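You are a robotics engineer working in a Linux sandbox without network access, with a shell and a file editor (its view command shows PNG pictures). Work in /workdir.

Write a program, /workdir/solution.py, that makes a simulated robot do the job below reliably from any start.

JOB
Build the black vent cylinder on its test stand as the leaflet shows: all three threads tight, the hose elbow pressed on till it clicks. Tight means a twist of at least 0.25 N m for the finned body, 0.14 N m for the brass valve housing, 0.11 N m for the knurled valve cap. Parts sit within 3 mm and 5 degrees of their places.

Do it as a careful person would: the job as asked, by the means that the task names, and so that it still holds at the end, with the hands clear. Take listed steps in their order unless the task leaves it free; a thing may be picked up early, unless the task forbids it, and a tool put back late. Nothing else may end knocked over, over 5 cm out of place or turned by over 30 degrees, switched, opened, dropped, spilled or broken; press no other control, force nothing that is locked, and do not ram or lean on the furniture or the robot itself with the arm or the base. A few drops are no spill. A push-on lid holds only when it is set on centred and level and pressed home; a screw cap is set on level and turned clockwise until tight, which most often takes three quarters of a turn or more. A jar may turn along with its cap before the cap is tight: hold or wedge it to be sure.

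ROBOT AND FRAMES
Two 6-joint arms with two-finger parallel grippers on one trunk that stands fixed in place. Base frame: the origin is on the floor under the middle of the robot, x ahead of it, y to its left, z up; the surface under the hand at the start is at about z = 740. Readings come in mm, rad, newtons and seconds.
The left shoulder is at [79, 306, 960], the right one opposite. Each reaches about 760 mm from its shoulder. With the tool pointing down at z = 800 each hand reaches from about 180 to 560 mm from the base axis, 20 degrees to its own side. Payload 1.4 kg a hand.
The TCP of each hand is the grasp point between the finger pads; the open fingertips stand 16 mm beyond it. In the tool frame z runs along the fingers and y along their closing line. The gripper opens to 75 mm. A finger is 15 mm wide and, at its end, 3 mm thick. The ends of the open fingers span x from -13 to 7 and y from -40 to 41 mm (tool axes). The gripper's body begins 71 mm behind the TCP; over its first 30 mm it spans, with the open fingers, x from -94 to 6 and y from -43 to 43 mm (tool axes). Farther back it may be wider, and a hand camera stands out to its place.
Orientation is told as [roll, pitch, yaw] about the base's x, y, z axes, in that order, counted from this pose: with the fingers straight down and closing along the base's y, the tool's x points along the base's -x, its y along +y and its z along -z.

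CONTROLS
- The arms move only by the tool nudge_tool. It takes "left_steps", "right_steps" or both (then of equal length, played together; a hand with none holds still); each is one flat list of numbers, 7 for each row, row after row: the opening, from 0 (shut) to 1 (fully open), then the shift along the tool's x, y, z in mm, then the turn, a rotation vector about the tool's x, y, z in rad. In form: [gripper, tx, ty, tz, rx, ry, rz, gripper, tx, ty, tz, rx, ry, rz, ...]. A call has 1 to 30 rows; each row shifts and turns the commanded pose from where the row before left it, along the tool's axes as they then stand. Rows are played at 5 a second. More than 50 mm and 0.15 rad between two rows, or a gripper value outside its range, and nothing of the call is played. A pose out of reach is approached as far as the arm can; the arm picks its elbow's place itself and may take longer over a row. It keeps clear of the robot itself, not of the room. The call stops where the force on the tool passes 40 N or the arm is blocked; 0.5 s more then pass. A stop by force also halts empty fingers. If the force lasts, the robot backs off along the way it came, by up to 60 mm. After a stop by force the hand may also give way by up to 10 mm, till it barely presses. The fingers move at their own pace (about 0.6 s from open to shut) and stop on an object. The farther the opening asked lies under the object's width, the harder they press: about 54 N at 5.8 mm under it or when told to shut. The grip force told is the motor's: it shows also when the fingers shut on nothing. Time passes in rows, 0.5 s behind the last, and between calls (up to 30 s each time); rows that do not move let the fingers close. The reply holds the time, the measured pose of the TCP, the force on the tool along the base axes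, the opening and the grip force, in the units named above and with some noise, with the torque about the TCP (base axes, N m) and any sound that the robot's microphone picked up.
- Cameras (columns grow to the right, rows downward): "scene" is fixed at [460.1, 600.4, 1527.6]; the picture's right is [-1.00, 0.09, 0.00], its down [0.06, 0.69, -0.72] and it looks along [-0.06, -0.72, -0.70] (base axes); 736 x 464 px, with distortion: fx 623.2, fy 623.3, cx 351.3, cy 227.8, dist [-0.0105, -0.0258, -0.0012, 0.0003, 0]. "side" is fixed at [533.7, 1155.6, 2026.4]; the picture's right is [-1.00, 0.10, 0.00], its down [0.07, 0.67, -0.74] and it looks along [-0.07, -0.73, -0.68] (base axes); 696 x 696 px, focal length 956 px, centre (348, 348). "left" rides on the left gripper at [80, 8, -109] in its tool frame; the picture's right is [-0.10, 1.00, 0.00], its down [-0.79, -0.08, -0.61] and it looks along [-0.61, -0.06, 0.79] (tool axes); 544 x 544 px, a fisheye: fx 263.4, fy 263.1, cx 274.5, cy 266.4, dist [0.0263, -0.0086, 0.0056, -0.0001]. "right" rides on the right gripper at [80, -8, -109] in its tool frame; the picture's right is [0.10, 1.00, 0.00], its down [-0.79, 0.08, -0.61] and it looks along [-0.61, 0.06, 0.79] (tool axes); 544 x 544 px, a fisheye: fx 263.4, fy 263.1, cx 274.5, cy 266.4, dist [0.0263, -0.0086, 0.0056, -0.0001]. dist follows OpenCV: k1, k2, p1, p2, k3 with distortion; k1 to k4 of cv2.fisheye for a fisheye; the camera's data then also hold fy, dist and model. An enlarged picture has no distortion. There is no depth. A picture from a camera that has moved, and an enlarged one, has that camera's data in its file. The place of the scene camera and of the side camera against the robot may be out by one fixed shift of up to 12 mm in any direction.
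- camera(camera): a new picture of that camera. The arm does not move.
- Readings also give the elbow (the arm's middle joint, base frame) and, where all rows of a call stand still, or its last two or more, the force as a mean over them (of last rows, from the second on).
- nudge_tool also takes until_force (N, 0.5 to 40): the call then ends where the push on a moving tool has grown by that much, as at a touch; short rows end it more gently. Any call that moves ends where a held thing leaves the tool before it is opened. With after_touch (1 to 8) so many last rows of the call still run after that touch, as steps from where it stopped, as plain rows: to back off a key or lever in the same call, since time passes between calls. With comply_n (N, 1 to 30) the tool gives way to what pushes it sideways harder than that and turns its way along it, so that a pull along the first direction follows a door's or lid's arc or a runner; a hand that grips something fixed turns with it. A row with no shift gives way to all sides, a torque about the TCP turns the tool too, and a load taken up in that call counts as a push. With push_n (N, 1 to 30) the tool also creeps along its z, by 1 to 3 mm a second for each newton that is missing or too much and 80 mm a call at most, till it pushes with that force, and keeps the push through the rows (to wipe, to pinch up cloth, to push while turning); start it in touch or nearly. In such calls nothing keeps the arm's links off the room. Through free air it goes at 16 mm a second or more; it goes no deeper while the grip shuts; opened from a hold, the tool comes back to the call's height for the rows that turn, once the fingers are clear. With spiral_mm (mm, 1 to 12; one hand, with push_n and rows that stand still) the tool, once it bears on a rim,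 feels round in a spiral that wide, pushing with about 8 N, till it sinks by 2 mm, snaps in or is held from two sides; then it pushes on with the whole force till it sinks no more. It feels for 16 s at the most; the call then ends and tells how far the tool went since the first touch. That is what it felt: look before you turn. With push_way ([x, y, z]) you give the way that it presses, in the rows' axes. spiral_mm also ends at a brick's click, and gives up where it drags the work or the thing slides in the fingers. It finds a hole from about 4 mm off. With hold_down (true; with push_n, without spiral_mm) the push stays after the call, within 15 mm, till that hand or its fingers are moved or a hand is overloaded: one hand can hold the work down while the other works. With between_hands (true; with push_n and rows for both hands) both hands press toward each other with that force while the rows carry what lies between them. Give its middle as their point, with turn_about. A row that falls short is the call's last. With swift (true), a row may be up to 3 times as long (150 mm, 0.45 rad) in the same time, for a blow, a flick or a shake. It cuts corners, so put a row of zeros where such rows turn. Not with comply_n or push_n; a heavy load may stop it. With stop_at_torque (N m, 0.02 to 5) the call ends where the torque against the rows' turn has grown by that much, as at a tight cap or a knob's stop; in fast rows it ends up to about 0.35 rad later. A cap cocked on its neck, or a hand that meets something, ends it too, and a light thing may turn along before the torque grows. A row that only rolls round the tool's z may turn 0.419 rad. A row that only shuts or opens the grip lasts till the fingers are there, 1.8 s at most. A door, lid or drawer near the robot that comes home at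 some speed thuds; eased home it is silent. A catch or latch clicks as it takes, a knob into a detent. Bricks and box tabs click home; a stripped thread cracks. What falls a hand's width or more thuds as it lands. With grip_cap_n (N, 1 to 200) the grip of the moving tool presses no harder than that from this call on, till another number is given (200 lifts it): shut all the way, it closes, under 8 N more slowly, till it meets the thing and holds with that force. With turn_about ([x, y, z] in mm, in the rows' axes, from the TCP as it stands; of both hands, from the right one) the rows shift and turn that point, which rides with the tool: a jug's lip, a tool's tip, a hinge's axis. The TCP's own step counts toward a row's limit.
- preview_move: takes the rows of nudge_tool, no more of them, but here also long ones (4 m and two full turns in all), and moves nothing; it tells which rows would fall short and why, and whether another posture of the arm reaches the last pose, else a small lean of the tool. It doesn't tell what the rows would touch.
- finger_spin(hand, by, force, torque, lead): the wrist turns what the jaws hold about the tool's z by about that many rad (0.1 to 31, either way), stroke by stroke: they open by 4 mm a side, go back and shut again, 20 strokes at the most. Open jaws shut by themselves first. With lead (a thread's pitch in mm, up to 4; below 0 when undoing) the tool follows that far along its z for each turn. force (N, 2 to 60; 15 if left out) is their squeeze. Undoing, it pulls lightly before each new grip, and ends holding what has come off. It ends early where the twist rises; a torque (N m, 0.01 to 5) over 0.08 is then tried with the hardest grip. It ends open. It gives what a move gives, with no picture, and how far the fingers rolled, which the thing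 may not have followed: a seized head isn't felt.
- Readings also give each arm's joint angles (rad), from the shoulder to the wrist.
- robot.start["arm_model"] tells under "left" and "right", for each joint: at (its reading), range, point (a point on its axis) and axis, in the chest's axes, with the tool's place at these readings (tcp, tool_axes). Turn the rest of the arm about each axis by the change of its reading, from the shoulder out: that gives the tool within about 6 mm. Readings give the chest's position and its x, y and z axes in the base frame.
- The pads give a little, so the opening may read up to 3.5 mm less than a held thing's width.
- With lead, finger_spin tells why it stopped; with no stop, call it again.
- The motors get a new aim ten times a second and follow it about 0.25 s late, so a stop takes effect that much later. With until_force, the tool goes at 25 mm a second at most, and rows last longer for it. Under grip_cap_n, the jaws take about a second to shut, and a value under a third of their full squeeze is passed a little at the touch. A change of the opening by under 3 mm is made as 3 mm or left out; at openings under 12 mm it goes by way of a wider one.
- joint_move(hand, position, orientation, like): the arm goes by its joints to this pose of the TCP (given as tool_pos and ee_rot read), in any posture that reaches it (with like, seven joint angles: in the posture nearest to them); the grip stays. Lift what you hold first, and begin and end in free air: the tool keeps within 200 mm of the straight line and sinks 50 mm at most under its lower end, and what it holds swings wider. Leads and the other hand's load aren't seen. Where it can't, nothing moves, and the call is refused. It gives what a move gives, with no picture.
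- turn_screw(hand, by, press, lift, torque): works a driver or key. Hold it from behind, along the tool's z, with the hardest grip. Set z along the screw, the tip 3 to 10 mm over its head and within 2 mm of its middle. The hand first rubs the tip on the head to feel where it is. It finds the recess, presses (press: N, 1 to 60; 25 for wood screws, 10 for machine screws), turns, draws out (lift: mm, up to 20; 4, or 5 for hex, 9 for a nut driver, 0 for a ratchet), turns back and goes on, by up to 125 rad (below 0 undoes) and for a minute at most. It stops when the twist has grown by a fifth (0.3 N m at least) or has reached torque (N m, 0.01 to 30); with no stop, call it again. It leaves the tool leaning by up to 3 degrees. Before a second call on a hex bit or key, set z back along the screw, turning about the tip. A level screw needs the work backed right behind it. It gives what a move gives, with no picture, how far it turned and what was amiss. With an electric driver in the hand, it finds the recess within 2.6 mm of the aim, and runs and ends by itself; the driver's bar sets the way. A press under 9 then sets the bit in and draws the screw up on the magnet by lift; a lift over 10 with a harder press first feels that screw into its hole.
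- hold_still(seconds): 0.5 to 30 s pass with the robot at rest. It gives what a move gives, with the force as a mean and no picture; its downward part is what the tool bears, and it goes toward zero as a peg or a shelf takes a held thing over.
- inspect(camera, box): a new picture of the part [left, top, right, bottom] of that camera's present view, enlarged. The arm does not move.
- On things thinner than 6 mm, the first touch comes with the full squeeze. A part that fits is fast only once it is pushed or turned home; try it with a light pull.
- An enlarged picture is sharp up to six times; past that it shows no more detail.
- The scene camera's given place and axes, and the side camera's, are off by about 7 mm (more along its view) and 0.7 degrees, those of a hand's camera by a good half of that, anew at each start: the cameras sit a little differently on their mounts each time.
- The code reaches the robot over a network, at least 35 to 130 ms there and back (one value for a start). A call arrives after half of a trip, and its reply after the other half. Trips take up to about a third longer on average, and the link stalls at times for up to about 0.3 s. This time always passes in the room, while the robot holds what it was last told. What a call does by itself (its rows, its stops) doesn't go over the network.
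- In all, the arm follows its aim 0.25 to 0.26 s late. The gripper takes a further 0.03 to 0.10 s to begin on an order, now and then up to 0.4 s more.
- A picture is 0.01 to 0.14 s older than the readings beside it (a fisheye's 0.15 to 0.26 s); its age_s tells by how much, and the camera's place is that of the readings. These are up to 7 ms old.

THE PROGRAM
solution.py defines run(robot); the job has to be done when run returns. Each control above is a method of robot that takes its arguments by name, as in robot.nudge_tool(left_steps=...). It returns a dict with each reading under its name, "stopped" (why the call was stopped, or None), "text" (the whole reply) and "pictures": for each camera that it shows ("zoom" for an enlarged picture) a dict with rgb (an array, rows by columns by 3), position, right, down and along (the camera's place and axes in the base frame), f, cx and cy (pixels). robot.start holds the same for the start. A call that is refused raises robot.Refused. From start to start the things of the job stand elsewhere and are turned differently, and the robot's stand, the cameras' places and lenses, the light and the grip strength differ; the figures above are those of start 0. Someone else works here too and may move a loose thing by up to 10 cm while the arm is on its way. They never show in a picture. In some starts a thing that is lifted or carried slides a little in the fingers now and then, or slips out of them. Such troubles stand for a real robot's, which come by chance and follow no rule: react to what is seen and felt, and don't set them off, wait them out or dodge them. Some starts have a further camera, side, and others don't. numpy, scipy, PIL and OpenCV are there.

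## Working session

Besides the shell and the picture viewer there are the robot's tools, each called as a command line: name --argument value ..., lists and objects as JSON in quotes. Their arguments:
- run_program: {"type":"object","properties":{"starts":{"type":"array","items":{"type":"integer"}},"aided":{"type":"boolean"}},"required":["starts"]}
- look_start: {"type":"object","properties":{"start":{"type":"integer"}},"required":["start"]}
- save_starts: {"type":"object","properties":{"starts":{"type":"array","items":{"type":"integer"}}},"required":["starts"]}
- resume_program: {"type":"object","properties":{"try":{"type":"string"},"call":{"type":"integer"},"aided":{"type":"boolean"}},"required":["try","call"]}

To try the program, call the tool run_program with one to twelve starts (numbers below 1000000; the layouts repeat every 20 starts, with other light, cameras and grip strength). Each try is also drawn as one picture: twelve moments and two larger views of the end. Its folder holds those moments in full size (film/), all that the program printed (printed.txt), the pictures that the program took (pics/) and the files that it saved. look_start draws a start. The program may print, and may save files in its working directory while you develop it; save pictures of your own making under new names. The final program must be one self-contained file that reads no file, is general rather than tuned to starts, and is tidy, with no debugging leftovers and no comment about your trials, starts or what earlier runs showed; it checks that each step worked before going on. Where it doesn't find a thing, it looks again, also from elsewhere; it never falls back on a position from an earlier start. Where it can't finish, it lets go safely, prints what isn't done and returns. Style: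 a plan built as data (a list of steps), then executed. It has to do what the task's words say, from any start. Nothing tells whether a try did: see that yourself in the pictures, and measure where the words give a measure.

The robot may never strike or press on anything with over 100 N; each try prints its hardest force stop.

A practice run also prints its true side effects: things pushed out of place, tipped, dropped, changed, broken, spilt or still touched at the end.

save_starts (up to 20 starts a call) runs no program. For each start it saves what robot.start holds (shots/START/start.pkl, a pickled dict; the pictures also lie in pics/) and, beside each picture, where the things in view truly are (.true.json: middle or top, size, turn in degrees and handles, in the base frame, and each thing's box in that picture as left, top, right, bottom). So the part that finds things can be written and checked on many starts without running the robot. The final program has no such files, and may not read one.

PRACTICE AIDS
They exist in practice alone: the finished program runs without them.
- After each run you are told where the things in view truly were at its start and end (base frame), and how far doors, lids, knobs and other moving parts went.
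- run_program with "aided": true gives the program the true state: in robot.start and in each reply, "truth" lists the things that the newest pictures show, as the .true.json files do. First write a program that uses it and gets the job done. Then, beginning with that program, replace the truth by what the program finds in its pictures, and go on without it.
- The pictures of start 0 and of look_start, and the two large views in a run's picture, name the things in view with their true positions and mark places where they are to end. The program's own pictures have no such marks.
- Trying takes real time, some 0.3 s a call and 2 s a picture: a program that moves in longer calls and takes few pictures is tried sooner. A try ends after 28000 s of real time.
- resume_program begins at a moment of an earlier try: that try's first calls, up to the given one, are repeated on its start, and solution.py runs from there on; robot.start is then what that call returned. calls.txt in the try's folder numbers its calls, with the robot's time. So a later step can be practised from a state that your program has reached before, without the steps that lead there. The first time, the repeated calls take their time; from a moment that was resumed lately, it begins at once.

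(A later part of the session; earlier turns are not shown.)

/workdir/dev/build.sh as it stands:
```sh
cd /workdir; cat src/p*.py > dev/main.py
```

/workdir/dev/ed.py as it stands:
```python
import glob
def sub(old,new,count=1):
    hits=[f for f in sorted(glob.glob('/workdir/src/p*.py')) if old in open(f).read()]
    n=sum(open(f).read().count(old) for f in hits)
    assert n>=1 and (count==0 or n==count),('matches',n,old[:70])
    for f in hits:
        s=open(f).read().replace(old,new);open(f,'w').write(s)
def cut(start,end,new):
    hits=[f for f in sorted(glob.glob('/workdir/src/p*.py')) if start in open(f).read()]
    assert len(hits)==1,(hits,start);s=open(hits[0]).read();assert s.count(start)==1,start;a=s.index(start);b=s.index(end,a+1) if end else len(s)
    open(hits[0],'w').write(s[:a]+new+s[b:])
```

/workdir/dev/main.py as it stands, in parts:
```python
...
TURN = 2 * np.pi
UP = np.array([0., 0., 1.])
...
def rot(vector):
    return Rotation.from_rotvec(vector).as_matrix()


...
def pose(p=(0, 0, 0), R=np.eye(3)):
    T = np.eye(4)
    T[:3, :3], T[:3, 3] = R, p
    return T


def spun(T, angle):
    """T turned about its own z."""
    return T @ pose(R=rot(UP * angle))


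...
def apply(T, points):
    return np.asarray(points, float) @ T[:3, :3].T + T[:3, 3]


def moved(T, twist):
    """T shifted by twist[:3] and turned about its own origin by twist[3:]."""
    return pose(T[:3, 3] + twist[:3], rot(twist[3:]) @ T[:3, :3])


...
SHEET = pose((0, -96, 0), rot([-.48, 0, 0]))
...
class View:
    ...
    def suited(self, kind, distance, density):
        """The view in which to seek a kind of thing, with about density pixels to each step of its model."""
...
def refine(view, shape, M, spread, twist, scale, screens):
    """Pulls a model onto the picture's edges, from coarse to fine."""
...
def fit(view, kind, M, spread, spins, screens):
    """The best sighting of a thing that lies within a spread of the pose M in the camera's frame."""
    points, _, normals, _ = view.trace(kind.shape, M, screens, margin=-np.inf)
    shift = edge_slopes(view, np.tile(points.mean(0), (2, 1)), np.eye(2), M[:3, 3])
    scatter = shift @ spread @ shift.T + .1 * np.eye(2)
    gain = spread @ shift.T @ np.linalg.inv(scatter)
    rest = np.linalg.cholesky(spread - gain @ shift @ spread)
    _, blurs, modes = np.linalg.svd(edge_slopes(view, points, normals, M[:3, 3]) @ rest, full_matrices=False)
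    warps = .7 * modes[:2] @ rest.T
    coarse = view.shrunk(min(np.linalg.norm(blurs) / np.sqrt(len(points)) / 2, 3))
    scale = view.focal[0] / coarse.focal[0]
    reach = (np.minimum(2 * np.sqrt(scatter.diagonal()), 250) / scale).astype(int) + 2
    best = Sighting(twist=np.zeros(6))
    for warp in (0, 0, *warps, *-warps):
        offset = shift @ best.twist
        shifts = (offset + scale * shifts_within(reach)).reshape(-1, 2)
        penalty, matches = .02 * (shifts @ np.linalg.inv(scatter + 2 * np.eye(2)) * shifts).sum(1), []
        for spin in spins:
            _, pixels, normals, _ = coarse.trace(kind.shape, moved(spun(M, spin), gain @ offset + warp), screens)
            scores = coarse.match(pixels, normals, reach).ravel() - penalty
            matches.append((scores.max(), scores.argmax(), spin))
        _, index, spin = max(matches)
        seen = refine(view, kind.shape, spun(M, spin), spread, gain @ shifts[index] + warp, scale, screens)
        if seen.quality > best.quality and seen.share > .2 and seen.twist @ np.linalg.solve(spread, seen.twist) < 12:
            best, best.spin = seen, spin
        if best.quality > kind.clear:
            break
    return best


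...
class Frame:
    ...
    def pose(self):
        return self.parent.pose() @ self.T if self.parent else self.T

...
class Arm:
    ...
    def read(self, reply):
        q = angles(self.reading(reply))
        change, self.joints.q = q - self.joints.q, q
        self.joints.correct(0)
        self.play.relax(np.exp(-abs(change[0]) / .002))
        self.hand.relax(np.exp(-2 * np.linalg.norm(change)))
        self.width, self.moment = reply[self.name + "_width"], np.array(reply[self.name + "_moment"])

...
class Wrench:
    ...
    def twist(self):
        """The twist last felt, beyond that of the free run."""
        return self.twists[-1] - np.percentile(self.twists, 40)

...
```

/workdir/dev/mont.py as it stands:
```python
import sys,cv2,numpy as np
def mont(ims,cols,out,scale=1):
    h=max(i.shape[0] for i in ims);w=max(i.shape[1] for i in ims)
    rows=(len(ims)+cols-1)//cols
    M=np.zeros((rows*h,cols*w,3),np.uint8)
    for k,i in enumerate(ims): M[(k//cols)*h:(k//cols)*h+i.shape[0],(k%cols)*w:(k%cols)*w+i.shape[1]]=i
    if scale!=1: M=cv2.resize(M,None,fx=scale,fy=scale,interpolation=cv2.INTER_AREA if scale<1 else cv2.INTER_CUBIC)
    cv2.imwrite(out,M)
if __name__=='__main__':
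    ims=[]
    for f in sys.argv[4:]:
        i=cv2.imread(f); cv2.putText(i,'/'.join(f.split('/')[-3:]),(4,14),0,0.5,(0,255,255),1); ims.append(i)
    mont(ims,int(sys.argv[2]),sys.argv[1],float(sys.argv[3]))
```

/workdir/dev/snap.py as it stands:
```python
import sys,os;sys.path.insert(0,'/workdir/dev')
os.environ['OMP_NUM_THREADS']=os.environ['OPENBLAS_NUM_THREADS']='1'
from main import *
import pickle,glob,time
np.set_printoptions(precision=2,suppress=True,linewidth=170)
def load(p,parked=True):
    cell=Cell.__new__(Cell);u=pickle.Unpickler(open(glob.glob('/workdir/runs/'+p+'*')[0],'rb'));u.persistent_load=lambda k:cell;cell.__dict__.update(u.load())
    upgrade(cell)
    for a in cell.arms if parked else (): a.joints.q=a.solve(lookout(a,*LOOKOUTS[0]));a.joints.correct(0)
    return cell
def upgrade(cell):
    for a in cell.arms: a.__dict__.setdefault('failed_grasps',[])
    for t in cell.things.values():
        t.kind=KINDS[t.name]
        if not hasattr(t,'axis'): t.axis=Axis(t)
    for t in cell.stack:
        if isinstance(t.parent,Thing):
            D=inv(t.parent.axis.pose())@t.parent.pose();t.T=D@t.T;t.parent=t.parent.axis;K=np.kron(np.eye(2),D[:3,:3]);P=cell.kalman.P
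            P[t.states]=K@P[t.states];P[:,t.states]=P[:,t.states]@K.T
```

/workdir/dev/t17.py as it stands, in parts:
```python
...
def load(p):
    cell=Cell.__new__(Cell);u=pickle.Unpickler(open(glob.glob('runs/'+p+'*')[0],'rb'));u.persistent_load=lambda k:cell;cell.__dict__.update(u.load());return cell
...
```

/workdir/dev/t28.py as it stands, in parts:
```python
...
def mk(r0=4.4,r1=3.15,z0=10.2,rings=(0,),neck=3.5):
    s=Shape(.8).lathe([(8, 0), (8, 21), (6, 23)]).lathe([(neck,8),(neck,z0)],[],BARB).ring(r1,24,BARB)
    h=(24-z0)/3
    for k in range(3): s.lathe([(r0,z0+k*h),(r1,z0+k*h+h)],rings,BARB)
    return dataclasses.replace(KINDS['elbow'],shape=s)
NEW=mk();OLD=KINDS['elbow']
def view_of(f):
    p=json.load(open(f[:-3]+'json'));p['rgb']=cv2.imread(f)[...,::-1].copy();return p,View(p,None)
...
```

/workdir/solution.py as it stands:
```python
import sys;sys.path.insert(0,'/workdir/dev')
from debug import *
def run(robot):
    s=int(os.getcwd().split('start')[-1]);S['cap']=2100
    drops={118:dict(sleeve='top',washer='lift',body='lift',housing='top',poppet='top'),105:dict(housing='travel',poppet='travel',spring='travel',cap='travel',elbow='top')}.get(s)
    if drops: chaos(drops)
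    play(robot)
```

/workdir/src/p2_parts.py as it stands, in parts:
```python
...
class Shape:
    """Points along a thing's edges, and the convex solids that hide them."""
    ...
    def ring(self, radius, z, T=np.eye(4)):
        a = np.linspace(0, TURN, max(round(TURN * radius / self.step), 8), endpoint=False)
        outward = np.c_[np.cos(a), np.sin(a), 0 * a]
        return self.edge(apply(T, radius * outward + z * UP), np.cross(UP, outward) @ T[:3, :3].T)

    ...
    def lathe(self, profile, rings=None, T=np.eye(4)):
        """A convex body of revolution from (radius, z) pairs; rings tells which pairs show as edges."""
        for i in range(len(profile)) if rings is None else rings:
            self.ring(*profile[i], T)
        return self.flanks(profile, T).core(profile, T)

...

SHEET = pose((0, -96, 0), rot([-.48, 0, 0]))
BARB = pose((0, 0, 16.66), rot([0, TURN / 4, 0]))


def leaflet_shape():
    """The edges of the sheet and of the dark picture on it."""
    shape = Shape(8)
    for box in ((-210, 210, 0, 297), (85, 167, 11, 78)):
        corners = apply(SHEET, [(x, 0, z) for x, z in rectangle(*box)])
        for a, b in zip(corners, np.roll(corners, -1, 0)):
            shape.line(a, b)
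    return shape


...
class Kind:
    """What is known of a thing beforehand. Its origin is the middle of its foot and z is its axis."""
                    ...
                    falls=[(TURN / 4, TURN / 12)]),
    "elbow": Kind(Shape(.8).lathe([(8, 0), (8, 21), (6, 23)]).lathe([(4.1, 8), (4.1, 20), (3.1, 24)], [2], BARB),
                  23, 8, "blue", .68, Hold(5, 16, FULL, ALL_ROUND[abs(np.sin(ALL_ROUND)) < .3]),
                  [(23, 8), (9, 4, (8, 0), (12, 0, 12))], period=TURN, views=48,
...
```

View /workdir/tmp/m.png

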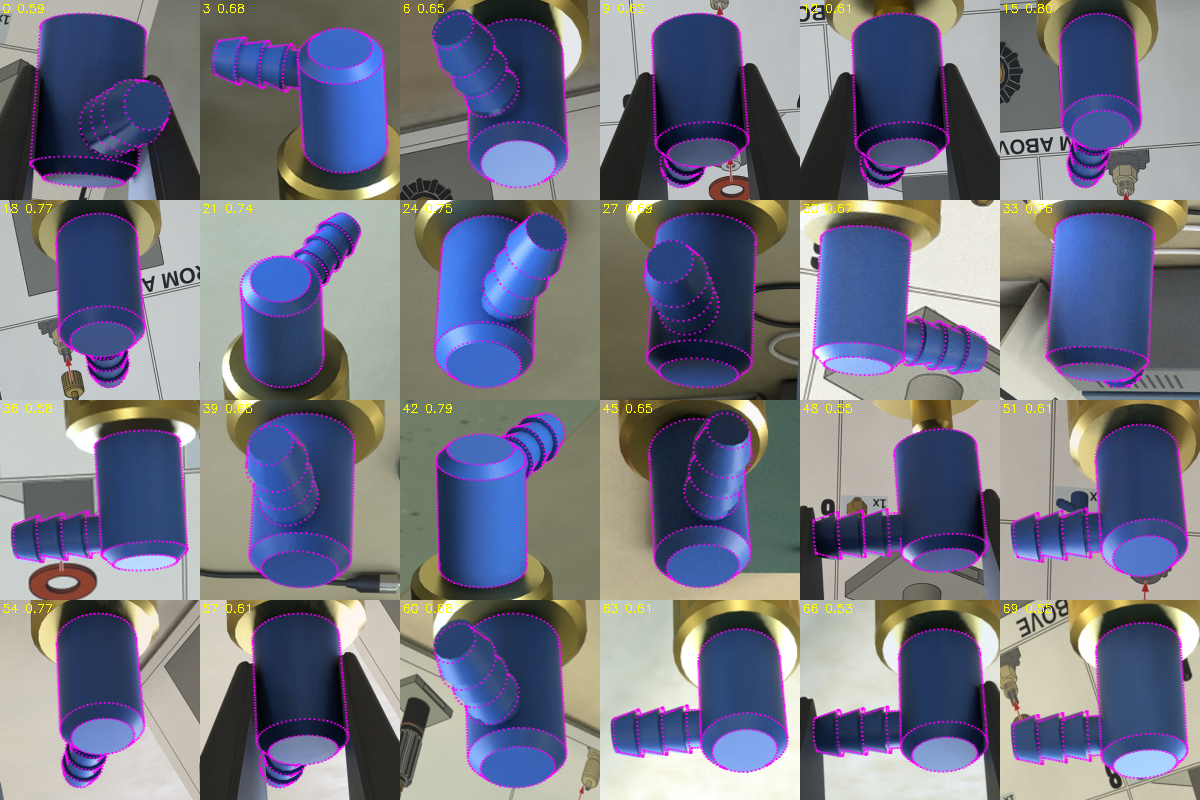

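```bash
cd /workdir; cat > dev/t29.py <<'EOF'
from t28 import *
R=[(view_of(f)[1].suited(OLD,M[2,3],4),cam,M) for f,cam,M in pickle.load(open('/workdir/tmp/elbow_ref.pkl','rb'))]
def q(kind): return np.mean([refine(v,kind.shape,M,np.diag([.5,.5,3,.03,.03,.03])**2,np.zeros(6),1,()).quality for v,_,M in R[::2]])
if sys.argv[1]=='dims':
    print('old',q(OLD),'new',q(NEW))
    for k in (dict(z0=9.5),dict(z0=9),dict(z0=10.6),dict(r0=4.25),dict(r0=4.55),dict(r1=3.),dict(r1=3.3),dict(neck=3.2),dict(neck=3.8),dict(rings=())): print(k,'%.3f'%q(mk(**k)))
else:
    rng=np.random.default_rng(0)
    for name,kind in (('old',OLD),('new',NEW),('norings',mk(rings=()))):
        E=[];Q=[]
        for v,cam,M in R:
            for sig in (.1,.35):
                d=rng.normal()*.08;axis=np.r_[0,0,0,M[:3,2]]
                spread=np.diag([.5,.5,.7,.01,.01,.01])**2+np.outer(axis,axis)*sig**2
                M0=moved(spun(M,d),np.r_[rng.normal(size=3)*.4,0,0,0])
                spins=kind.spins(2.5*sig);narrow=np.eye(6)-np.outer(axis,axis)*(1-1/len(spins))
                s=fit(v,kind,M0,3*narrow@spread@narrow.T+LEEWAY,spins,())
                E.append(np.degrees(abs(d+s.spin+s.twist@axis)));Q.append(s.quality)
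        E=np.array(E);print(name,np.percentile(E,[50,75,90,97,100]),'>4:',(E>4).sum(),'of',len(E),'Q',np.percentile(Q,[2,10,50,90]),[i//2 for i in np.where(E>4)[0].tolist()])
EOF
cd dev; (python t29.py dims > ../tmp/a.txt &  python t29.py spin; wait; cat ../tmp/a.txt)
```

```text
old [ 0.37  1.09  1.77  3.93 51.42] >4: 5 of 176 Q [0.58 0.62 0.71 0.8 ] [33, 48, 48, 78, 83]
new [ 0.03  0.12  1.33  2.97 59.92] >4: 4 of 176 Q [0.53 0.58 0.67 0.78] [30, 33, 48, 49]
norings [ 0.15  1.28  2.35  4.16 59.83] >4: 6 of 176 Q [0.61 0.64 0.75 0.81] [18, 29, 30, 33, 37, 41]
old 0.7062965228018143 new 0.6659042913094452
{'z0': 9.5} 0.644
{'z0': 9} 0.630
{'z0': 10.6} 0.683
{'r0': 4.25} 0.663
{'r0': 4.55} 0.653
{'r1': 3.0} 0.656
{'r1': 3.3} 0.668
{'neck': 3.2} 0.665
{'neck': 3.8} 0.663
{'rings': ()} 0.737
```

```bash
cd /workdir/dev; python - <<'EOF'
from ed import *
sub('''            matches.append((scores.max(), scores.argmax(), spin))
''','''            matches.append((scores.max() - .03 * abs(spin) / (np.ptp(spins) + 1e-9), scores.argmax(), spin))
''')
EOF
sh build.sh; cd /workdir/dev; python - <<'EOF'
import re
s=open('t29.py').read()
s=re.sub(r"for k in \(dict\(z0=9.5\).*?\): print","for k in (dict(z0=10.5),dict(z0=10.8),dict(z0=11.1),dict(z0=10.8,r1=3.25),dict(z0=10.8,r1=3.25,r0=4.3),dict(z0=10.8,r1=3.4,r0=4.3)): print",s)
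s=s.replace("(('old',OLD),('new',NEW),('norings',mk(rings=())))","(('old',OLD),('new',mk(z0=10.8,r1=3.25,r0=4.33)))")
s=s.replace("E=np.array(E);","print({c:np.mean([q for q,r in zip(Q[::2],R) if r[1]==c]).round(2) for c in ('scene','side','left','right')});E=np.array(E);")
open('t29.py','w').write(s)
EOF
(python t29.py dims > ../tmp/a.txt &  python t29.py spin; wait; cat ../tmp/a.txt); grep -h "suppose elbow" ../runs/043_start*/log.txt | awk '{print $NF}' | tr '\n' ' '
```

```text
{'scene': np.float64(0.76), 'side': np.float64(0.73), 'left': np.float64(0.69), 'right': np.float64(0.72)}
old [ 0.37  1.09  1.79  3.93 51.42] >4: 5 of 176 Q [0.58 0.62 0.71 0.8 ] [33, 48, 48, 78, 83]
{'scene': np.float64(0.76), 'side': np.float64(0.72), 'left': np.float64(0.68), 'right': np.float64(0.73)}
new [0.16 0.42 1.58 2.85 7.07] >4: 3 of 176 Q [0.59 0.6  0.71 0.82] [23, 23, 33]
old 0.7062965228018143 new 0.6659042913094452
{'z0': 10.5} 0.677
{'z0': 10.8} 0.692
{'z0': 11.1} 0.699
{'z0': 10.8, 'r1': 3.25} 0.697
{'z0': 10.8, 'r1': 3.25, 'r0': 4.3} 0.698
{'z0': 10.8, 'r1': 3.4, 'r0': 4.3} 0.694
1.09 0.79 0.68 0.69 0.79 0.66 0.68 0.70 0.67 0.66 1.05 1.02 1.05 1.04 1.03 1.09 1.01 1.04 1.08 1.08 
```

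```bash
cd /workdir/dev; python - <<'EOF'
from ed import *
sub('''SHEET = pose((0, -96, 0), rot([-.48, 0, 0]))
BARB = pose((0, 0, 16.66), rot([0, TURN / 4, 0]))


def leaflet_shape():
    """The edges of the sheet and of the dark picture on it."""
    shape = Shape(8)
''','''def elbow_shape():
    barb = pose(UP * 16.66, rot([0, TURN / 4, 0]))
    shape = Shape(.8).lathe([(8, 0), (8, 21), (6, 23)]).lathe([(3.5, 8), (3.5, 11)], [], barb).ring(3.25, 24, barb)
    for z in (11, 15.33, 19.67):
        shape.lathe([(4.33, z), (3.25, z + 4.33)], [0], barb)
    return shape


def leaflet_shape():
    """The edges of the sheet and of the dark picture on it."""
    shape, sheet = Shape(8), pose((0, -96, 0), rot([-.48, 0, 0]))
''')
sub("apply(SHEET, ","apply(sheet, ")
sub('''    "elbow": Kind(Shape(.8).lathe([(8, 0), (8, 21), (6, 23)]).lathe([(4.1, 8), (4.1, 20), (3.1, 24)], [2], BARB),
                  23, 8, "blue", .68, Hold''','''    "elbow": Kind(elbow_shape(), 23, 8, "blue", .67, Hold''')
EOF
sh build.sh; cd /workdir; grep -E "suppose elbow|FIND elbow" runs/043_start118/log.txt | cut -c1-170; grep -E "see elbow" runs/043_start118/log.txt | head -12 | cut -c1-150;  python dev/mont.py tmp/m.png 4 .7 $(ls runs/043_start118/s0*elbow* | head -8)
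```

```text
 165    83   < suppose elbow side [ 645.9 -186.2  740. ] [0. 0. 1.] 0.79
 169    83   < suppose elbow side [ 645.9 -186.2  740. ] [0. 0. 1.] 0.68
 173    83   < suppose elbow side [ 645.9 -186.2  740. ] [0. 0. 1.] 0.69
 192    83   < suppose elbow left [ 644.2 -185.8  740. ] [0. 0. 1.] 0.79
 196    83   < suppose elbow left [ 641.2 -183.1  740. ] [0. 0. 1.] 0.66
 200    83   < suppose elbow left [ 644.2 -185.8  740. ] [0. 0. 1.] 0.68
 219    83   < suppose elbow right [ 643.7 -185.4  740. ] [0. 0. 1.] 0.70
 223    83   < suppose elbow right [ 643.7 -185.4  740. ] [0. 0. 1.] 0.67
 227    83   < suppose elbow right [ 643.7 -185.4  740. ] [0. 0. 1.] 0.66
 227    83 FIND elbow True [ 645.8 -186.3  740. ] [0. 0. 1.] err [-7.1 -1.3  0. ] cpu 9.1
 162    83     see elbow   side  ok q=0.68 sh=1.00 d2=0 w2=1 [ 0.1  0.5 -0.1  0.1 -1.6 -1.9] err [-6.8 -1.6  0. ]
 163    83     see elbow   scene NO q=0.16 sh=1.00 d2=1 w2=1 [ 0.4 -0.3  0.4 -0.1  0.7  1. ] err [-6.8 -1.6  0. ]
 164    83     see elbow   left  ok q=0.74 sh=1.00 d2=2 w2=2 [-1.4 -1.2  1.5  0.1  0.4 -0.1] err [-7.  -1.3  0. ]
 165    83     see elbow   right ok q=0.73 sh=1.00 d2=2 w2=1 [ 0.1 -0.6  0.6 -0.  -1.1  0.2] err [-7.1 -1.3  0. ]
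 166    83     see elbow   side  ok q=0.59 sh=1.00 d2=0 w2=0 [ 0.2  0.4 -0.3  0.1  0.6  0.9] err [-6.7 -1.5  0. ]
 167    83     see elbow   scene NO q=0.18 sh=1.00 d2=1 w2=1 [ 0.4 -0.4  0.5  0.2  0.3  1. ] err [-6.7 -1.5  0. ]
 168    83     see elbow   left  ok q=0.67 sh=1.00 d2=2 w2=1 [-0.8 -1.   0.9  0.  -1.   0.4] err [-7.  -1.2  0. ]
 169    83     see elbow   right ok q=0.58 sh=1.00 d2=2 w2=1 [ 0.3 -0.9  1.1  0.1  1.4 -0.5] err [-7.1 -1.2  0. ]
 170    83     see elbow   side  ok q=0.58 sh=1.00 d2=0 w2=0 [ 0.2  0.4 -0.4  0.   0.3  0.5] err [-6.7 -1.6  0. ]
 171    83     see elbow   scene NO q=0.22 sh=1.00 d2=1 w2=1 [-0.8  0.8 -1.4 -0.5  1.   0.3] err [-6.7 -1.6  0. ]
 172    83     see elbow   left  ok q=0.67 sh=1.00 d2=3 w2=2 [-1.  -1.2  1.1 -0.  -1.2  0.5] err [-7.  -1.3  0. ]
 173    83     see elbow   right ok q=0.64 sh=1.00 d2=1 w2=1 [ 0.1 -0.8  0.6  0.2 -0.2 -0.2] err [-7.1 -1.2  0. ]
```

View /workdir/tmp/m.png

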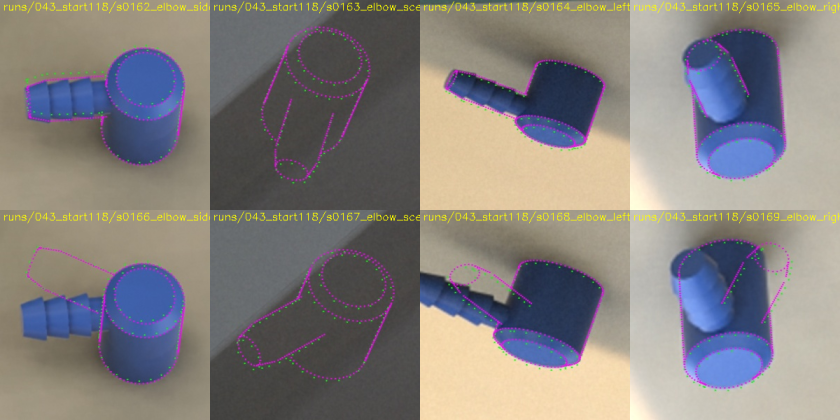

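```bash
cd /workdir; cat src/p*.py > solution.py; awk 'length>120' solution.py | head; python -m pyflakes solution.py 2>&1 | head -5; python -c "
import solution as s
print(len(s.PLAN), s.KINDS['elbow'].extent, len(s.KINDS['elbow'].shape.points))"; grep -n "print(" solution.py; cp solution.py tmp/solution_044.py; ls tmp/STOP 2>/dev/null; df -h /workdir | tail -1
```

```text
python3.13: No module named pyflakes
10 24.215883970511616 301
1989:        print(f"{title}: {trouble}")
1999:            print("Not done: " + "; ".join(title for title, _ in PLAN[number:]))
2001:    print("The vent cylinder is built.")
/dev/vda        252G   22G   60G  27% /
```

run_program --starts '[312,313,314,315,316,317,318,319,320,323,326,329]'

```text
start 312: the program ran to its end; ended at 1365 s after 1472 calls; force stops 0; side effects: none; picture: runs/044_start312/film.png
truly, at the start (base frame, mm): vent test stand middle [557.0, 191.0, 770.0], turned -121.0 degrees; vent sleeve middle [407.0, 338.0, 776.0], turned -32.0 degrees; sealing washer middle [418.0, 463.0, 764.0], turned -166.0 degrees; valve poppet middle [381.0, 127.0, 753.0], turned -100.0 degrees; valve spring middle [413.0, 69.0, 751.0], turned 89.0 degrees; finned body middle [580.0, 436.0, 801.0], turned -49.0 degrees; brass valve housing middle [618.0, 11.0, 759.0], turned -54.0 degrees; knurled valve cap middle [411.0, 218.0, 757.0], turned 88.0 degrees; hose elbow middle [549.0, -176.0, 751.0], turned 15.0 degrees; washer rest middle [418.0, 463.0, 753.0], turned -76.0 degrees; valve parts board middle [495.0, -55.0, 753.0], turned -90.0 degrees; black coax plug middle [470.0, 647.0, 747.0], turned -90.0 degrees; black coax plug middle [470.0, 703.0, 747.0], turned -90.0 degrees; white coax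 plug middle [470.0, 737.0, 747.0], turned -90.0 degrees; white coax plug middle [470.0, 793.0, 747.0], turned -90.0 degrees
truly, at the end (base frame, mm): vent test stand middle [477.0, 143.0, 770.0], turned -120.0 degrees; vent sleeve middle [477.0, 144.0, 796.0], turned -55.0 degrees; sealing washer middle [477.0, 144.0, 820.0], turned 143.0 degrees; valve poppet middle [476.0, 144.0, 972.0], turned -85.0 degrees; valve spring middle [476.0, 143.0, 976.0], turned 118.0 degrees; finned body middle [477.0, 144.0, 883.0], turned -60.0 degrees; brass valve housing middle [477.0, 144.0, 954.0], turned -45.0 degrees; knurled valve cap middle [477.0, 144.0, 984.0], turned 118.0 degrees; hose elbow middle [473.0, 136.0, 1003.0], turned -118.0 degrees; washer rest middle [418.0, 463.0, 753.0], turned -76.0 degrees; valve parts board middle [495.0, -55.0, 753.0], turned -90.0 degrees
The vent cylinder is built.

start 313: the program ran to its end; ended at 1399 s after 1425 calls; force stops 0; side effects: none; picture: runs/044_start313/film.png
truly, at the start (base frame, mm): vent test stand middle [531.0, 7.0, 770.0], turned 8.0 degrees; vent sleeve middle [498.0, 188.0, 776.0], turned 76.0 degrees; sealing washer middle [448.0, 326.0, 764.0], turned 143.0 degrees; valve poppet middle [636.0, -331.0, 753.0], turned 103.0 degrees; valve spring middle [443.0, -145.0, 751.0], turned 160.0 degrees; finned body middle [619.0, 210.0, 801.0], turned 95.0 degrees; brass valve housing middle [644.0, -114.0, 759.0], turned 17.0 degrees; knurled valve cap middle [421.0, 94.0, 757.0], turned -105.0 degrees; hose elbow middle [431.0, -282.0, 751.0], turned -23.0 degrees; valve parts board middle [545.0, -205.0, 753.0], turned -90.0 degrees; washer rest middle [448.0, 326.0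, 753.0], turned -127.0 degrees; black coax plug middle [519.0, 497.0, 747.0], turned -90.0 degrees; black coax plug middle [519.0, 553.0, 747.0], turned -90.0 degrees; white coax plug middle [520.0, 587.0, 747.0], turned -90.0 degrees; white coax plug middle [520.0, 643.0, 747.0], turned -90.0 degrees
truly, at the end (base frame, mm): vent test stand middle [409.0, -66.0, 770.0], turned 9.0 degrees; vent sleeve middle [409.0, -67.0, 796.0], turned 44.0 degrees; sealing washer middle [409.0, -66.0, 820.0], turned 91.0 degrees; valve poppet middle [409.0, -67.0, 972.0], turned 133.0 degrees; valve spring middle [410.0, -66.0, 976.0], turned 158.0 degrees; finned body middle [409.0, -67.0, 883.0], turned 80.0 degrees; brass valve housing middle [409.0, -67.0, 954.0], turned 57.0 degrees; knurled valve cap middle [409.0, -67.0, 984.0], turned -91.0 degrees; hose elbow middle [417.0, -65.0, 1003.0], turned 9.0 degrees; washer rest middle [448.0, 326.0, 753.0], turned -127.0 degrees; black coax plug middle [519.0, 497.0, 747.0], turned -90.0 degrees; valve parts board middle [545.0, -205.0, 753.0], turned -90.0 degrees; black coax plug middle [519.0, 553.0, 747.0], turned -90.0 degrees; white coax plug middle [520.0, 587.0, 747.0], turned -90.0 degrees
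set the spring over the poppet: the spring is no longer where it was
set the spring over the poppet: the spring is no longer where it was
The vent cylinder is built.

start 314: the program ran to its end; ended at 1332 s after 1380 calls; force stops 0; side effects: none; picture: runs/044_start314/film.png
truly, at the start (base frame, mm): vent test stand middle [442.0, 287.0, 770.0], turned 177.0 degrees; vent sleeve middle [254.0, 401.0, 776.0], turned 92.0 degrees; sealing washer middle [445.0, 504.0, 764.0], turned 145.0 degrees; valve poppet middle [325.0, 102.0, 753.0], turned -110.0 degrees; valve spring middle [365.0, 212.0, 751.0], turned 152.0 degrees; finned body middle [518.0, 409.0, 801.0], turned 156.0 degrees; brass valve housing middle [594.0, -91.0, 759.0], turned -50.0 degrees; knurled valve cap middle [544.0, 207.0, 757.0], turned 23.0 degrees; hose elbow middle [419.0, -127.0, 751.0], turned 53.0 degrees; valve parts board middle [445.0, -5.0, 753.0], turned -90.0 degrees; washer rest middle [445.0, 504.0, 753.0], turned -125.0 degrees
truly, at the end (base frame, mm): vent test stand middle [367.0, 188.0, 770.0], turned 178.0 degrees; vent sleeve middle [367.0, 189.0, 796.0], turned 10.0 degrees; sealing washer middle [366.0, 188.0, 820.0], turned 93.0 degrees; valve poppet middle [367.0, 189.0, 972.0], turned -93.0 degrees; valve spring middle [367.0, 189.0, 976.0], turned 121.0 degrees; finned body middle [367.0, 189.0, 883.0], turned 136.0 degrees; brass valve housing middle [367.0, 189.0, 954.0], turned -33.0 degrees; knurled valve cap middle [367.0, 189.0, 984.0], turned 21.0 degrees; hose elbow middle [359.0, 189.0, 1003.0], turned 177.0 degrees; washer rest middle [443.0, 504.0, 753.0], turned -126.0 degrees; valve parts board middle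 [445.0, -5.0, 753.0], turned -90.0 degrees
The vent cylinder is built.

start 315: the program ran to its end; ended at 1529 s after 1566 calls; force stops 0; side effects: none; picture: runs/044_start315/film.png
truly, at the start (base frame, mm): vent test stand middle [655.0, 74.0, 770.0], turned 5.0 degrees; vent sleeve middle [479.0, 87.0, 776.0], turned -162.0 degrees; sealing washer middle [430.0, 436.0, 764.0], turned -176.0 degrees; valve poppet middle [424.0, 104.0, 753.0], turned 12.0 degrees; valve spring middle [524.0, -225.0, 751.0], turned -120.0 degrees; finned body middle [564.0, 258.0, 801.0], turned 16.0 degrees; brass valve housing middle [625.0, 170.0, 759.0], turned 60.0 degrees; knurled valve cap middle [553.0, 164.0, 757.0], turned -52.0 degrees; hose elbow middle [562.0, -228.0, 751.0], turned -33.0 degrees; washer rest middle [430.0, 436.0, 753.0], turned -86.0 degrees; valve parts board middle [545.0, -105.0, 753.0], turned -90.0 degrees; black coax plug middle [520.0, 597.0, 747.0], turned -90.0 degrees; black coax plug middle [520.0, 653.0, 747.0], turned -90.0 degrees; white coax plug middle [520.0, 687.0, 747.0], turned -90.0 degrees; white coax plug middle [520.0, 743.0, 747.0], turned -90.0 degrees
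truly, at the end (base frame, mm): vent test stand middle [419.0, 109.0, 770.0], turned 2.0 degrees; vent sleeve middle [419.0, 109.0, 796.0], turned -168.0 degrees; sealing washer middle [419.0, 110.0, 820.0], turned 135.0 degrees; valve poppet middle [419.0, 110.0, 972.0], turned 28.0 degrees; valve spring middle [419.0, 110.0, 976.0], turned -89.0 degrees; finned body middle [419.0, 109.0, 883.0], turned 1.0 degrees; brass valve housing middle [419.0, 109.0, 954.0], turned 61.0 degrees; knurled valve cap middle [419.0, 109.0, 984.0], turned -37.0 degrees; hose elbow middle [427.0, 110.0, 1003.0], turned 2.0 degrees; washer rest middle [430.0, 436.0, 753.0], turned -86.0 degrees; valve parts board middle [545.0, -105.0, 753.0], turned -90.0 degrees
bring the stand within reach of both hands and slide the sleeve over its pipe: the sleeve is no longer where it was
The vent cylinder is built.

start 316: the program ran to its end; ended at 1626 s after 1834 calls; force stops 0; side effects: none; picture: runs/044_start316/film.png
truly, at the start (base frame, mm): vent test stand middle [511.0, -44.0, 770.0], turned 8.0 degrees; vent sleeve middle [684.0, 335.0, 776.0], turned -157.0 degrees; sealing washer middle [435.0, 347.0, 764.0], turned 160.0 degrees; valve poppet middle [578.0, -234.0, 753.0], turned 24.0 degrees; valve spring middle [370.0, -169.0, 751.0], turned -53.0 degrees; finned body middle [409.0, 192.0, 801.0], turned -102.0 degrees; brass valve housing middle [446.0, 93.0, 759.0], turned -142.0 degrees; knurled valve cap middle [574.0, 124.0, 757.0], turned -75.0 degrees; hose elbow middle [387.0, -116.0, 751.0], turned 81.0 degrees; valve parts board middle [495.0, -205.0, 753.0], turned -90.0 degrees; washer rest middle [435.0, 347.0, 753.0],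 turned -110.0 degrees; vent leaflet middle [718.0, -30.0, 873.0], turned -92.0 degrees
truly, at the end (base frame, mm): vent test stand middle [392.0, -22.0, 770.0], turned 5.0 degrees; vent sleeve middle [392.0, -23.0, 796.0], turned 154.0 degrees; sealing washer middle [393.0, -23.0, 820.0], turned -150.0 degrees; valve poppet middle [392.0, -23.0, 972.0], turned 72.0 degrees; valve spring middle [392.0, -23.0, 976.0], turned -22.0 degrees; finned body middle [392.0, -23.0, 883.0], turned -121.0 degrees; brass valve housing middle [392.0, -23.0, 954.0], turned -137.0 degrees; knurled valve cap middle [392.0, -23.0, 984.0], turned -90.0 degrees; hose elbow middle [401.0, -22.0, 1003.0], turned 5.0 degrees; washer rest middle [435.0, 347.0, 753.0], turned -111.0 degrees; valve parts board middle [495.0, -205.0, 753.0], turned -90.0 degrees; black coax plug middle [469.0, 497.0, 747.0], turned -90.0 degrees; black coax plug middle [469.0, 553.0, 747.0], turned -90.0 degrees; white coax plug middle [469.0, 587.0, 747.0], turned -90.0 degrees
bring the stand within reach of both hands and slide the sleeve over its pipe: the left arm was stopped: stopped in row 7 (left hand): the held thing left the tool; the commanded pose is now the measured one
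lay the washer over the stud: the left arm was stopped: stopped in row 19 (left hand): the held thing left the tool; the commanded pose is now the measured one
lay the washer over the stud: the right arm was stopped: stopped in row 21 (right hand): the held thing left the tool; the commanded pose is now the measured one
The vent cylinder is built.

start 317: the program ran to its end; ended at 1389 s after 1510 calls; force stops 0; side effects: none; picture: runs/044_start317/film.png
truly, at the start (base frame, mm): vent test stand middle [507.0, 154.0, 770.0], turned -24.0 degrees; vent sleeve middle [238.0, 321.0, 776.0], turned 143.0 degrees; sealing washer middle [523.0, 301.0, 764.0], turned -149.0 degrees; valve poppet middle [558.0, -137.0, 753.0], turned -146.0 degrees; valve spring middle [431.0, -233.0, 751.0], turned 76.0 degrees; finned body middle [337.0, 262.0, 801.0], turned 42.0 degrees; brass valve housing middle [362.0, 132.0, 759.0], turned 97.0 degrees; knurled valve cap middle [495.0, -231.0, 757.0], turned 157.0 degrees; hose elbow middle [373.0, 17.0, 751.0], turned -151.0 degrees; valve parts board middle [445.0, -105.0, 753.0], turned -90.0 degrees; washer rest middle [523.0, 301.0, 753.0], turned -59.0 degrees
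truly, at the end (base frame, mm): vent test stand middle [464.0, 108.0, 770.0], turned -22.0 degrees; vent sleeve middle [465.0, 109.0, 796.0], turned 45.0 degrees; sealing washer middle [464.0, 109.0, 820.0], turned 175.0 degrees; valve poppet middle [464.0, 109.0, 972.0], turned -144.0 degrees; valve spring middle [464.0, 109.0, 976.0], turned 107.0 degrees; finned body middle [465.0, 109.0, 883.0], turned 42.0 degrees; brass valve housing middle [465.0, 109.0, 954.0], turned 119.0 degrees; knurled valve cap middle [465.0, 109.0, 984.0], turned -143.0 degrees; hose elbow middle [472.0, 106.0, 1003.0], turned -22.0 degrees; washer rest middle [522.0, 301.0, 753.0], turned -59.0 degrees; valve parts board middle [445.0, -105.0, 753.0], turned -90.0 degrees; black coax plug middle [419.0, 597.0, 747.0], turned -90.0 degrees
The vent cylinder is built.

start 318: the program ran to its end; ended at 1548 s after 1609 calls; force stops 2, the hardest at 40 N; side effects: none; picture: runs/044_start318/film.png
truly, at the start (base frame, mm): vent test stand middle [560.0, 209.0, 770.0], turned -95.0 degrees; vent sleeve middle [389.0, 134.0, 776.0], turned 127.0 degrees; sealing washer middle [540.0, 328.0, 764.0], turned 150.0 degrees; valve poppet middle [463.0, 35.0, 753.0], turned -34.0 degrees; valve spring middle [425.0, -100.0, 751.0], turned -10.0 degrees; finned body middle [331.0, 277.0, 801.0], turned -115.0 degrees; brass valve housing middle [695.0, -38.0, 759.0], turned 30.0 degrees; knurled valve cap middle [485.0, -228.0, 757.0], turned -27.0 degrees; hose elbow middle [646.0, -189.0, 751.0], turned -150.0 degrees; washer rest middle [540.0, 328.0, 753.0], turned -120.0 degrees
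truly, at the end (base frame, mm): vent test stand middle [502.0, 150.0, 770.0], turned -94.0 degrees; vent sleeve middle [502.0, 150.0, 796.0], turned 139.0 degrees; sealing washer middle [503.0, 150.0, 820.0], turned 132.0 degrees; valve poppet middle [502.0, 150.0, 972.0], turned -17.0 degrees; valve spring middle [501.0, 150.0, 976.0], turned 20.0 degrees; finned body middle [502.0, 150.0, 883.0], turned -125.0 degrees; brass valve housing middle [502.0, 150.0, 954.0], turned 76.0 degrees; knurled valve cap middle [502.0, 150.0, 984.0], turned 64.0 degrees; hose elbow middle [502.0, 142.0, 1003.0], turned -94.0 degrees; washer rest middle [540.0, 328.0, 753.0], turned -120.0 degrees; valve parts board middle [545.0, -105.0, 753.0], turned -90.0 degrees
screw in the brass housing: the right arm was stopped: stopped in row 2 (right hand): the force on the tool passed its limit at 40 N (the readings are from after the stop); the commanded pose is now the measured one
The vent cylinder is built.

start 319: the program ran to its end; ended at 1531 s after 1532 calls; force stops 0; side effects: none; picture: runs/044_start319/film.png
truly, at the start (base frame, mm): vent test stand middle [508.0, -124.0, 770.0], turned -80.0 degrees; vent sleeve middle [319.0, -347.0, 776.0], turned 100.0 degrees; sealing washer middle [466.0, 42.0, 764.0], turned -158.0 degrees; valve poppet middle [532.0, -518.0, 753.0], turned -5.0 degrees; valve spring middle [452.0, -310.0, 751.0], turned 55.0 degrees; finned body middle [328.0, 124.0, 801.0], turned -142.0 degrees; brass valve housing middle [530.0, -278.0, 759.0], turned 67.0 degrees; knurled valve cap middle [416.0, -231.0, 757.0], turned -168.0 degrees; hose elbow middle [328.0, -532.0, 751.0], turned 92.0 degrees; washer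 rest middle [466.0, 42.0, 753.0], turned -68.0 degrees; black coax plug middle [419.0, 197.0, 747.0], turned -90.0 degrees; black coax plug middle [419.0, 253.0, 747.0], turned -90.0 degrees; white coax plug middle [419.0, 287.0, 747.0], turned -90.0 degrees; valve parts board middle [445.0, -505.0, 753.0], turned -90.0 degrees; black coax lead middle [535.0, 225.0, 743.0]; white coax plug middle [419.0, 343.0, 747.0], turned -90.0 degrees
truly, at the end (base frame, mm): vent test stand middle [423.0, -114.0, 770.0], turned -80.0 degrees; vent sleeve middle [423.0, -115.0, 796.0], turned 159.0 degrees; sealing washer middle [423.0, -115.0, 820.0], turned -177.0 degrees; valve poppet middle [423.0, -115.0, 972.0], turned 31.0 degrees; valve spring middle [423.0, -115.0, 976.0], turned 85.0 degrees; finned body middle [423.0, -115.0, 883.0], turned -163.0 degrees; brass valve housing middle [423.0, -115.0, 954.0], turned 104.0 degrees; knurled valve cap middle [423.0, -115.0, 984.0], turned -124.0 degrees; hose elbow middle [424.0, -123.0, 1003.0], turned -81.0 degrees; white coax plug middle [419.0, 343.0, 747.0], turned -90.0 degrees; white coax plug middle [419.0, 287.0, 747.0], turned -90.0 degrees; black coax plug middle [419.0, 253.0, 747.0], turned -90.0 degrees; test load middle [510.0, 430.0, 791.0], turned -90.0 degrees; black coax plug middle [419.0, 197.0, 747.0], turned -90.0 degrees; white coax lead middle [535.0, 315.0, 743.0]; valve parts board middle [445.0, -505.0, 753.0], turned -90.0 degrees
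bring the stand within reach of both hands and slide the sleeve over its pipe: the right arm was stopped: stopped in row 7 (right hand): the held thing left the tool; the commanded pose is now the measured one
bring the stand within reach of both hands and slide the sleeve over its pipe: the sleeve is no longer where it was
bring the stand within reach of both hands and slide the sleeve over its pipe: the left hand does not get to its place
The vent cylinder is built.

start 320: the program ran to its end; ended at 1283 s after 1407 calls; force stops 0; side effects: none; picture: runs/044_start320/film.png
truly, at the start (base frame, mm): vent test stand middle [360.0, -54.0, 770.0], turned 165.0 degrees; vent sleeve middle [518.0, 75.0, 776.0], turned 121.0 degrees; sealing washer middle [644.0, 138.0, 764.0], turned 157.0 degrees; valve poppet middle [588.0, -150.0, 753.0], turned -18.0 degrees; valve spring middle [457.0, -296.0, 751.0], turned -20.0 degrees; finned body middle [617.0, -85.0, 801.0], turned 22.0 degrees; brass valve housing middle [427.0, -336.0, 759.0], turned -100.0 degrees; knurled valve cap middle [254.0, -459.0, 757.0], turned 27.0 degrees; hose elbow middle [365.0, -198.0, 751.0], turned -123.0 degrees; valve parts board middle [311.0, -318.0, 753.0], turned -135.0 degrees; washer rest middle [644.0, 138.0, 753.0], turned -113.0 degrees
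truly, at the end (base frame, mm): vent test stand middle [360.0, -55.0, 770.0], turned 165.0 degrees; vent sleeve middle [360.0, -55.0, 796.0], turned -178.0 degrees; sealing washer middle [360.0, -55.0, 820.0], turned 125.0 degrees; valve poppet middle [360.0, -55.0, 972.0], turned 12.0 degrees; valve spring middle [360.0, -55.0, 976.0], turned 25.0 degrees; finned body middle [360.0, -55.0, 883.0], turned 50.0 degrees; brass valve housing middle [360.0, -55.0, 954.0], turned -104.0 degrees; knurled valve cap middle [360.0, -55.0, 984.0], turned 118.0 degrees; hose elbow middle [352.0, -53.0, 1003.0], turned 165.0 degrees; valve parts board middle [311.0, -318.0, 753.0], turned -135.0 degrees
bring the stand within reach of both hands and slide the sleeve over its pipe: the left arm was stopped: stopped in row 5 (left hand): the held thing left the tool; the commanded pose is now the measured one
screw on the knurled cap: the cap is no longer where it was
The vent cylinder is built.

start 323: the program ran to its end; ended at 1449 s after 1536 calls; force stops 0; side effects: none; picture: runs/044_start323/film.png
truly, at the start (base frame, mm): vent test stand middle [665.0, -109.0, 770.0], turned 71.0 degrees; vent sleeve middle [355.0, -213.0, 776.0], turned -13.0 degrees; sealing washer middle [463.0, 69.0, 764.0], turned -170.0 degrees; valve poppet middle [506.0, -532.0, 753.0], turned 172.0 degrees; valve spring middle [462.0, -237.0, 751.0], turned 73.0 degrees; finned body middle [624.0, 26.0, 801.0], turned -11.0 degrees; brass valve housing middle [475.0, -132.0, 759.0], turned -149.0 degrees; knurled valve cap middle [572.0, -240.0, 757.0], turned 12.0 degrees; hose elbow middle [665.0, -233.0, 751.0], turned -168.0 degrees; washer rest middle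 [463.0, 69.0, 753.0], turned -80.0 degrees; black coax plug middle [519.0, 297.0, 747.0], turned -90.0 degrees; valve parts board middle [545.0, -405.0, 753.0], turned -90.0 degrees; black coax plug middle [519.0, 353.0, 747.0], turned -90.0 degrees; white coax plug middle [519.0, 387.0, 747.0], turned -90.0 degrees; black coax lead middle [635.0, 324.0, 743.0]
truly, at the end (base frame, mm): vent test stand middle [439.0, -111.0, 770.0], turned 72.0 degrees; vent sleeve middle [439.0, -111.0, 796.0], turned 1.0 degrees; sealing washer middle [439.0, -111.0, 820.0], turned 170.0 degrees; valve poppet middle [438.0, -111.0, 972.0], turned -126.0 degrees; valve spring middle [438.0, -112.0, 976.0], turned 94.0 degrees; finned body middle [439.0, -111.0, 883.0], turned -14.0 degrees; brass valve housing middle [439.0, -111.0, 954.0], turned -135.0 degrees; knurled valve cap middle [439.0, -111.0, 984.0], turned 58.0 degrees; hose elbow middle [441.0, -103.0, 1003.0], turned 72.0 degrees; black coax plug middle [519.0, 297.0, 747.0], turned -90.0 degrees; black coax plug middle [519.0, 353.0, 747.0], turned -90.0 degrees; white coax plug middle [519.0, 387.0, 747.0], turned -90.0 degrees; white coax plug middle [519.0, 443.0, 747.0], turned -90.0 degrees; valve parts board middle [545.0, -405.0, 753.0], turned -90.0 degrees; washer rest middle [463.0, 69.0, 753.0], turned -80.0 degrees; test load middle [610.0, 530.0, 791.0], turned -90.0 degrees
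The vent cylinder is built.

start 326: the program ran to its end; ended at 1368 s after 1465 calls; force stops 0; side effects: none; picture: runs/044_start326/film.png
truly, at the start (base frame, mm): vent test stand middle [537.0, 75.0, 770.0], turned -76.0 degrees; vent sleeve middle [378.0, 184.0, 776.0], turned 22.0 degrees; sealing washer middle [481.0, 463.0, 764.0], turned 158.0 degrees; valve poppet middle [535.0, 190.0, 753.0], turned -160.0 degrees; valve spring middle [449.0, -225.0, 751.0], turned 116.0 degrees; finned body middle [535.0, 254.0, 801.0], turned -109.0 degrees; brass valve housing middle [624.0, -92.0, 759.0], turned 47.0 degrees; knurled valve cap middle [461.0, 223.0, 757.0], turned 123.0 degrees; hose elbow middle [421.0, 16.0, 751.0], turned -114.0 degrees; valve parts board middle [445.0, -105.0, 753.0], turned -90.0 degrees; black coax plug middle [419.0, 597.0, 747.0], turned -90.0 degrees; washer rest middle [481.0, 463.0, 753.0], turned -112.0 degrees; black coax plug middle [419.0, 653.0, 747.0], turned -90.0 degrees; white coax plug middle [419.0, 687.0, 747.0], turned -90.0 degrees; white coax plug middle [419.0, 743.0, 747.0], turned -90.0 degrees; black coax lead middle [535.0, 625.0, 743.0]
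truly, at the end (base frame, mm): vent test stand middle [494.0, 92.0, 770.0], turned -76.0 degrees; vent sleeve middle [495.0, 92.0, 796.0], turned 0.0 degrees; sealing washer middle [494.0, 92.0, 820.0], turned 105.0 degrees; valve poppet middle [495.0, 92.0, 972.0], turned -133.0 degrees; valve spring middle [494.0, 91.0, 976.0], turned 130.0 degrees; finned body middle [495.0, 92.0, 883.0], turned -122.0 degrees; brass valve housing middle [495.0, 92.0, 954.0], turned 71.0 degrees; knurled valve cap middle [495.0, 92.0, 984.0], turned 127.0 degrees; hose elbow middle [497.0, 84.0, 1003.0], turned -75.0 degrees; washer rest middle [481.0, 463.0, 753.0], turned -112.0 degrees; valve parts board middle [445.0, -105.0, 753.0], turned -90.0 degrees; black coax plug middle [419.0, 597.0, 747.0], turned -90.0 degrees
The vent cylinder is built.

start 329: the program ran to its end; ended at 1438 s after 1484 calls; force stops 0; side effects: none; picture: runs/044_start329/film.png
truly, at the start (base frame, mm): vent test stand middle [481.0, 13.0, 770.0], turned -74.0 degrees; vent sleeve middle [261.0, 164.0, 776.0], turned -89.0 degrees; sealing washer middle [455.0, 336.0, 764.0], turned 156.0 degrees; valve poppet middle [570.0, 44.0, 753.0], turned -118.0 degrees; valve spring middle [351.0, 56.0, 751.0], turned 11.0 degrees; finned body middle [552.0, 349.0, 801.0], turned -131.0 degrees; brass valve housing middle [477.0, 147.0, 759.0], turned 113.0 degrees; knurled valve cap middle [343.0, -256.0, 757.0], turned -64.0 degrees; hose elbow middle [539.0, -285.0, 751.0], turned -108.0 degrees; washer rest middle [455.0, 336.0, 753.0], turned -114.0 degrees; valve parts board middle [445.0, -205.0, 753.0], turned -90.0 degrees; black coax plug middle [419.0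, 497.0, 747.0], turned -90.0 degrees; black coax plug middle [419.0, 553.0, 747.0], turned -90.0 degrees; black coax lead middle [535.0, 525.0, 743.0]
truly, at the end (base frame, mm): vent test stand middle [385.0, -36.0, 770.0], turned -74.0 degrees; vent sleeve middle [385.0, -36.0, 796.0], turned -122.0 degrees; sealing washer middle [385.0, -36.0, 820.0], turned 109.0 degrees; valve poppet middle [385.0, -36.0, 972.0], turned -132.0 degrees; valve spring middle [384.0, -36.0, 976.0], turned 27.0 degrees; finned body middle [385.0, -36.0, 883.0], turned -159.0 degrees; brass valve housing middle [385.0, -36.0, 954.0], turned 107.0 degrees; knurled valve cap middle [385.0, -36.0, 984.0], turned 12.0 degrees; hose elbow middle [387.0, -44.0, 1003.0], turned -74.0 degrees; washer rest middle [455.0, 336.0, 753.0], turned -113.0 degrees; valve parts board middle [445.0, -205.0, 753.0], turned -90.0 degrees; black coax plug middle [419.0, 497.0, 747.0], turned -90.0 degrees; black coax plug middle [419.0, 553.0, 747.0], turned -90.0 degrees; white coax plug middle [419.0, 587.0, 747.0], turned -90.0 degrees; black coax lead middle [535.0, 525.0, 743.0]
The vent cylinder is built.
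```

```bash
cd /workdir; ls runs/044_start318 runs/044_start318/film; head -5 runs/044_start318/calls.txt; grep -v -E "inspect|nudge_tool$|hold_still$|camera$" runs/044_start318/calls.txt | head
```

```text
runs/044_start318:
calls.txt
film
film.png
pics
printed.txt
solution.py

runs/044_start318/film:
00_0s.png
01_38s.png
02_86s.png
03_149s.png
04_237s.png
05_365s.png
06_537s.png
07_663s.png
08_819s.png
09_1062s.png
10_1309s.png
11_1548s.png
1 2.5 s nudge_tool
2 4.9 s nudge_tool
3 5.9 s hold_still
4 6.0 s camera
5 6.2 s inspect
```

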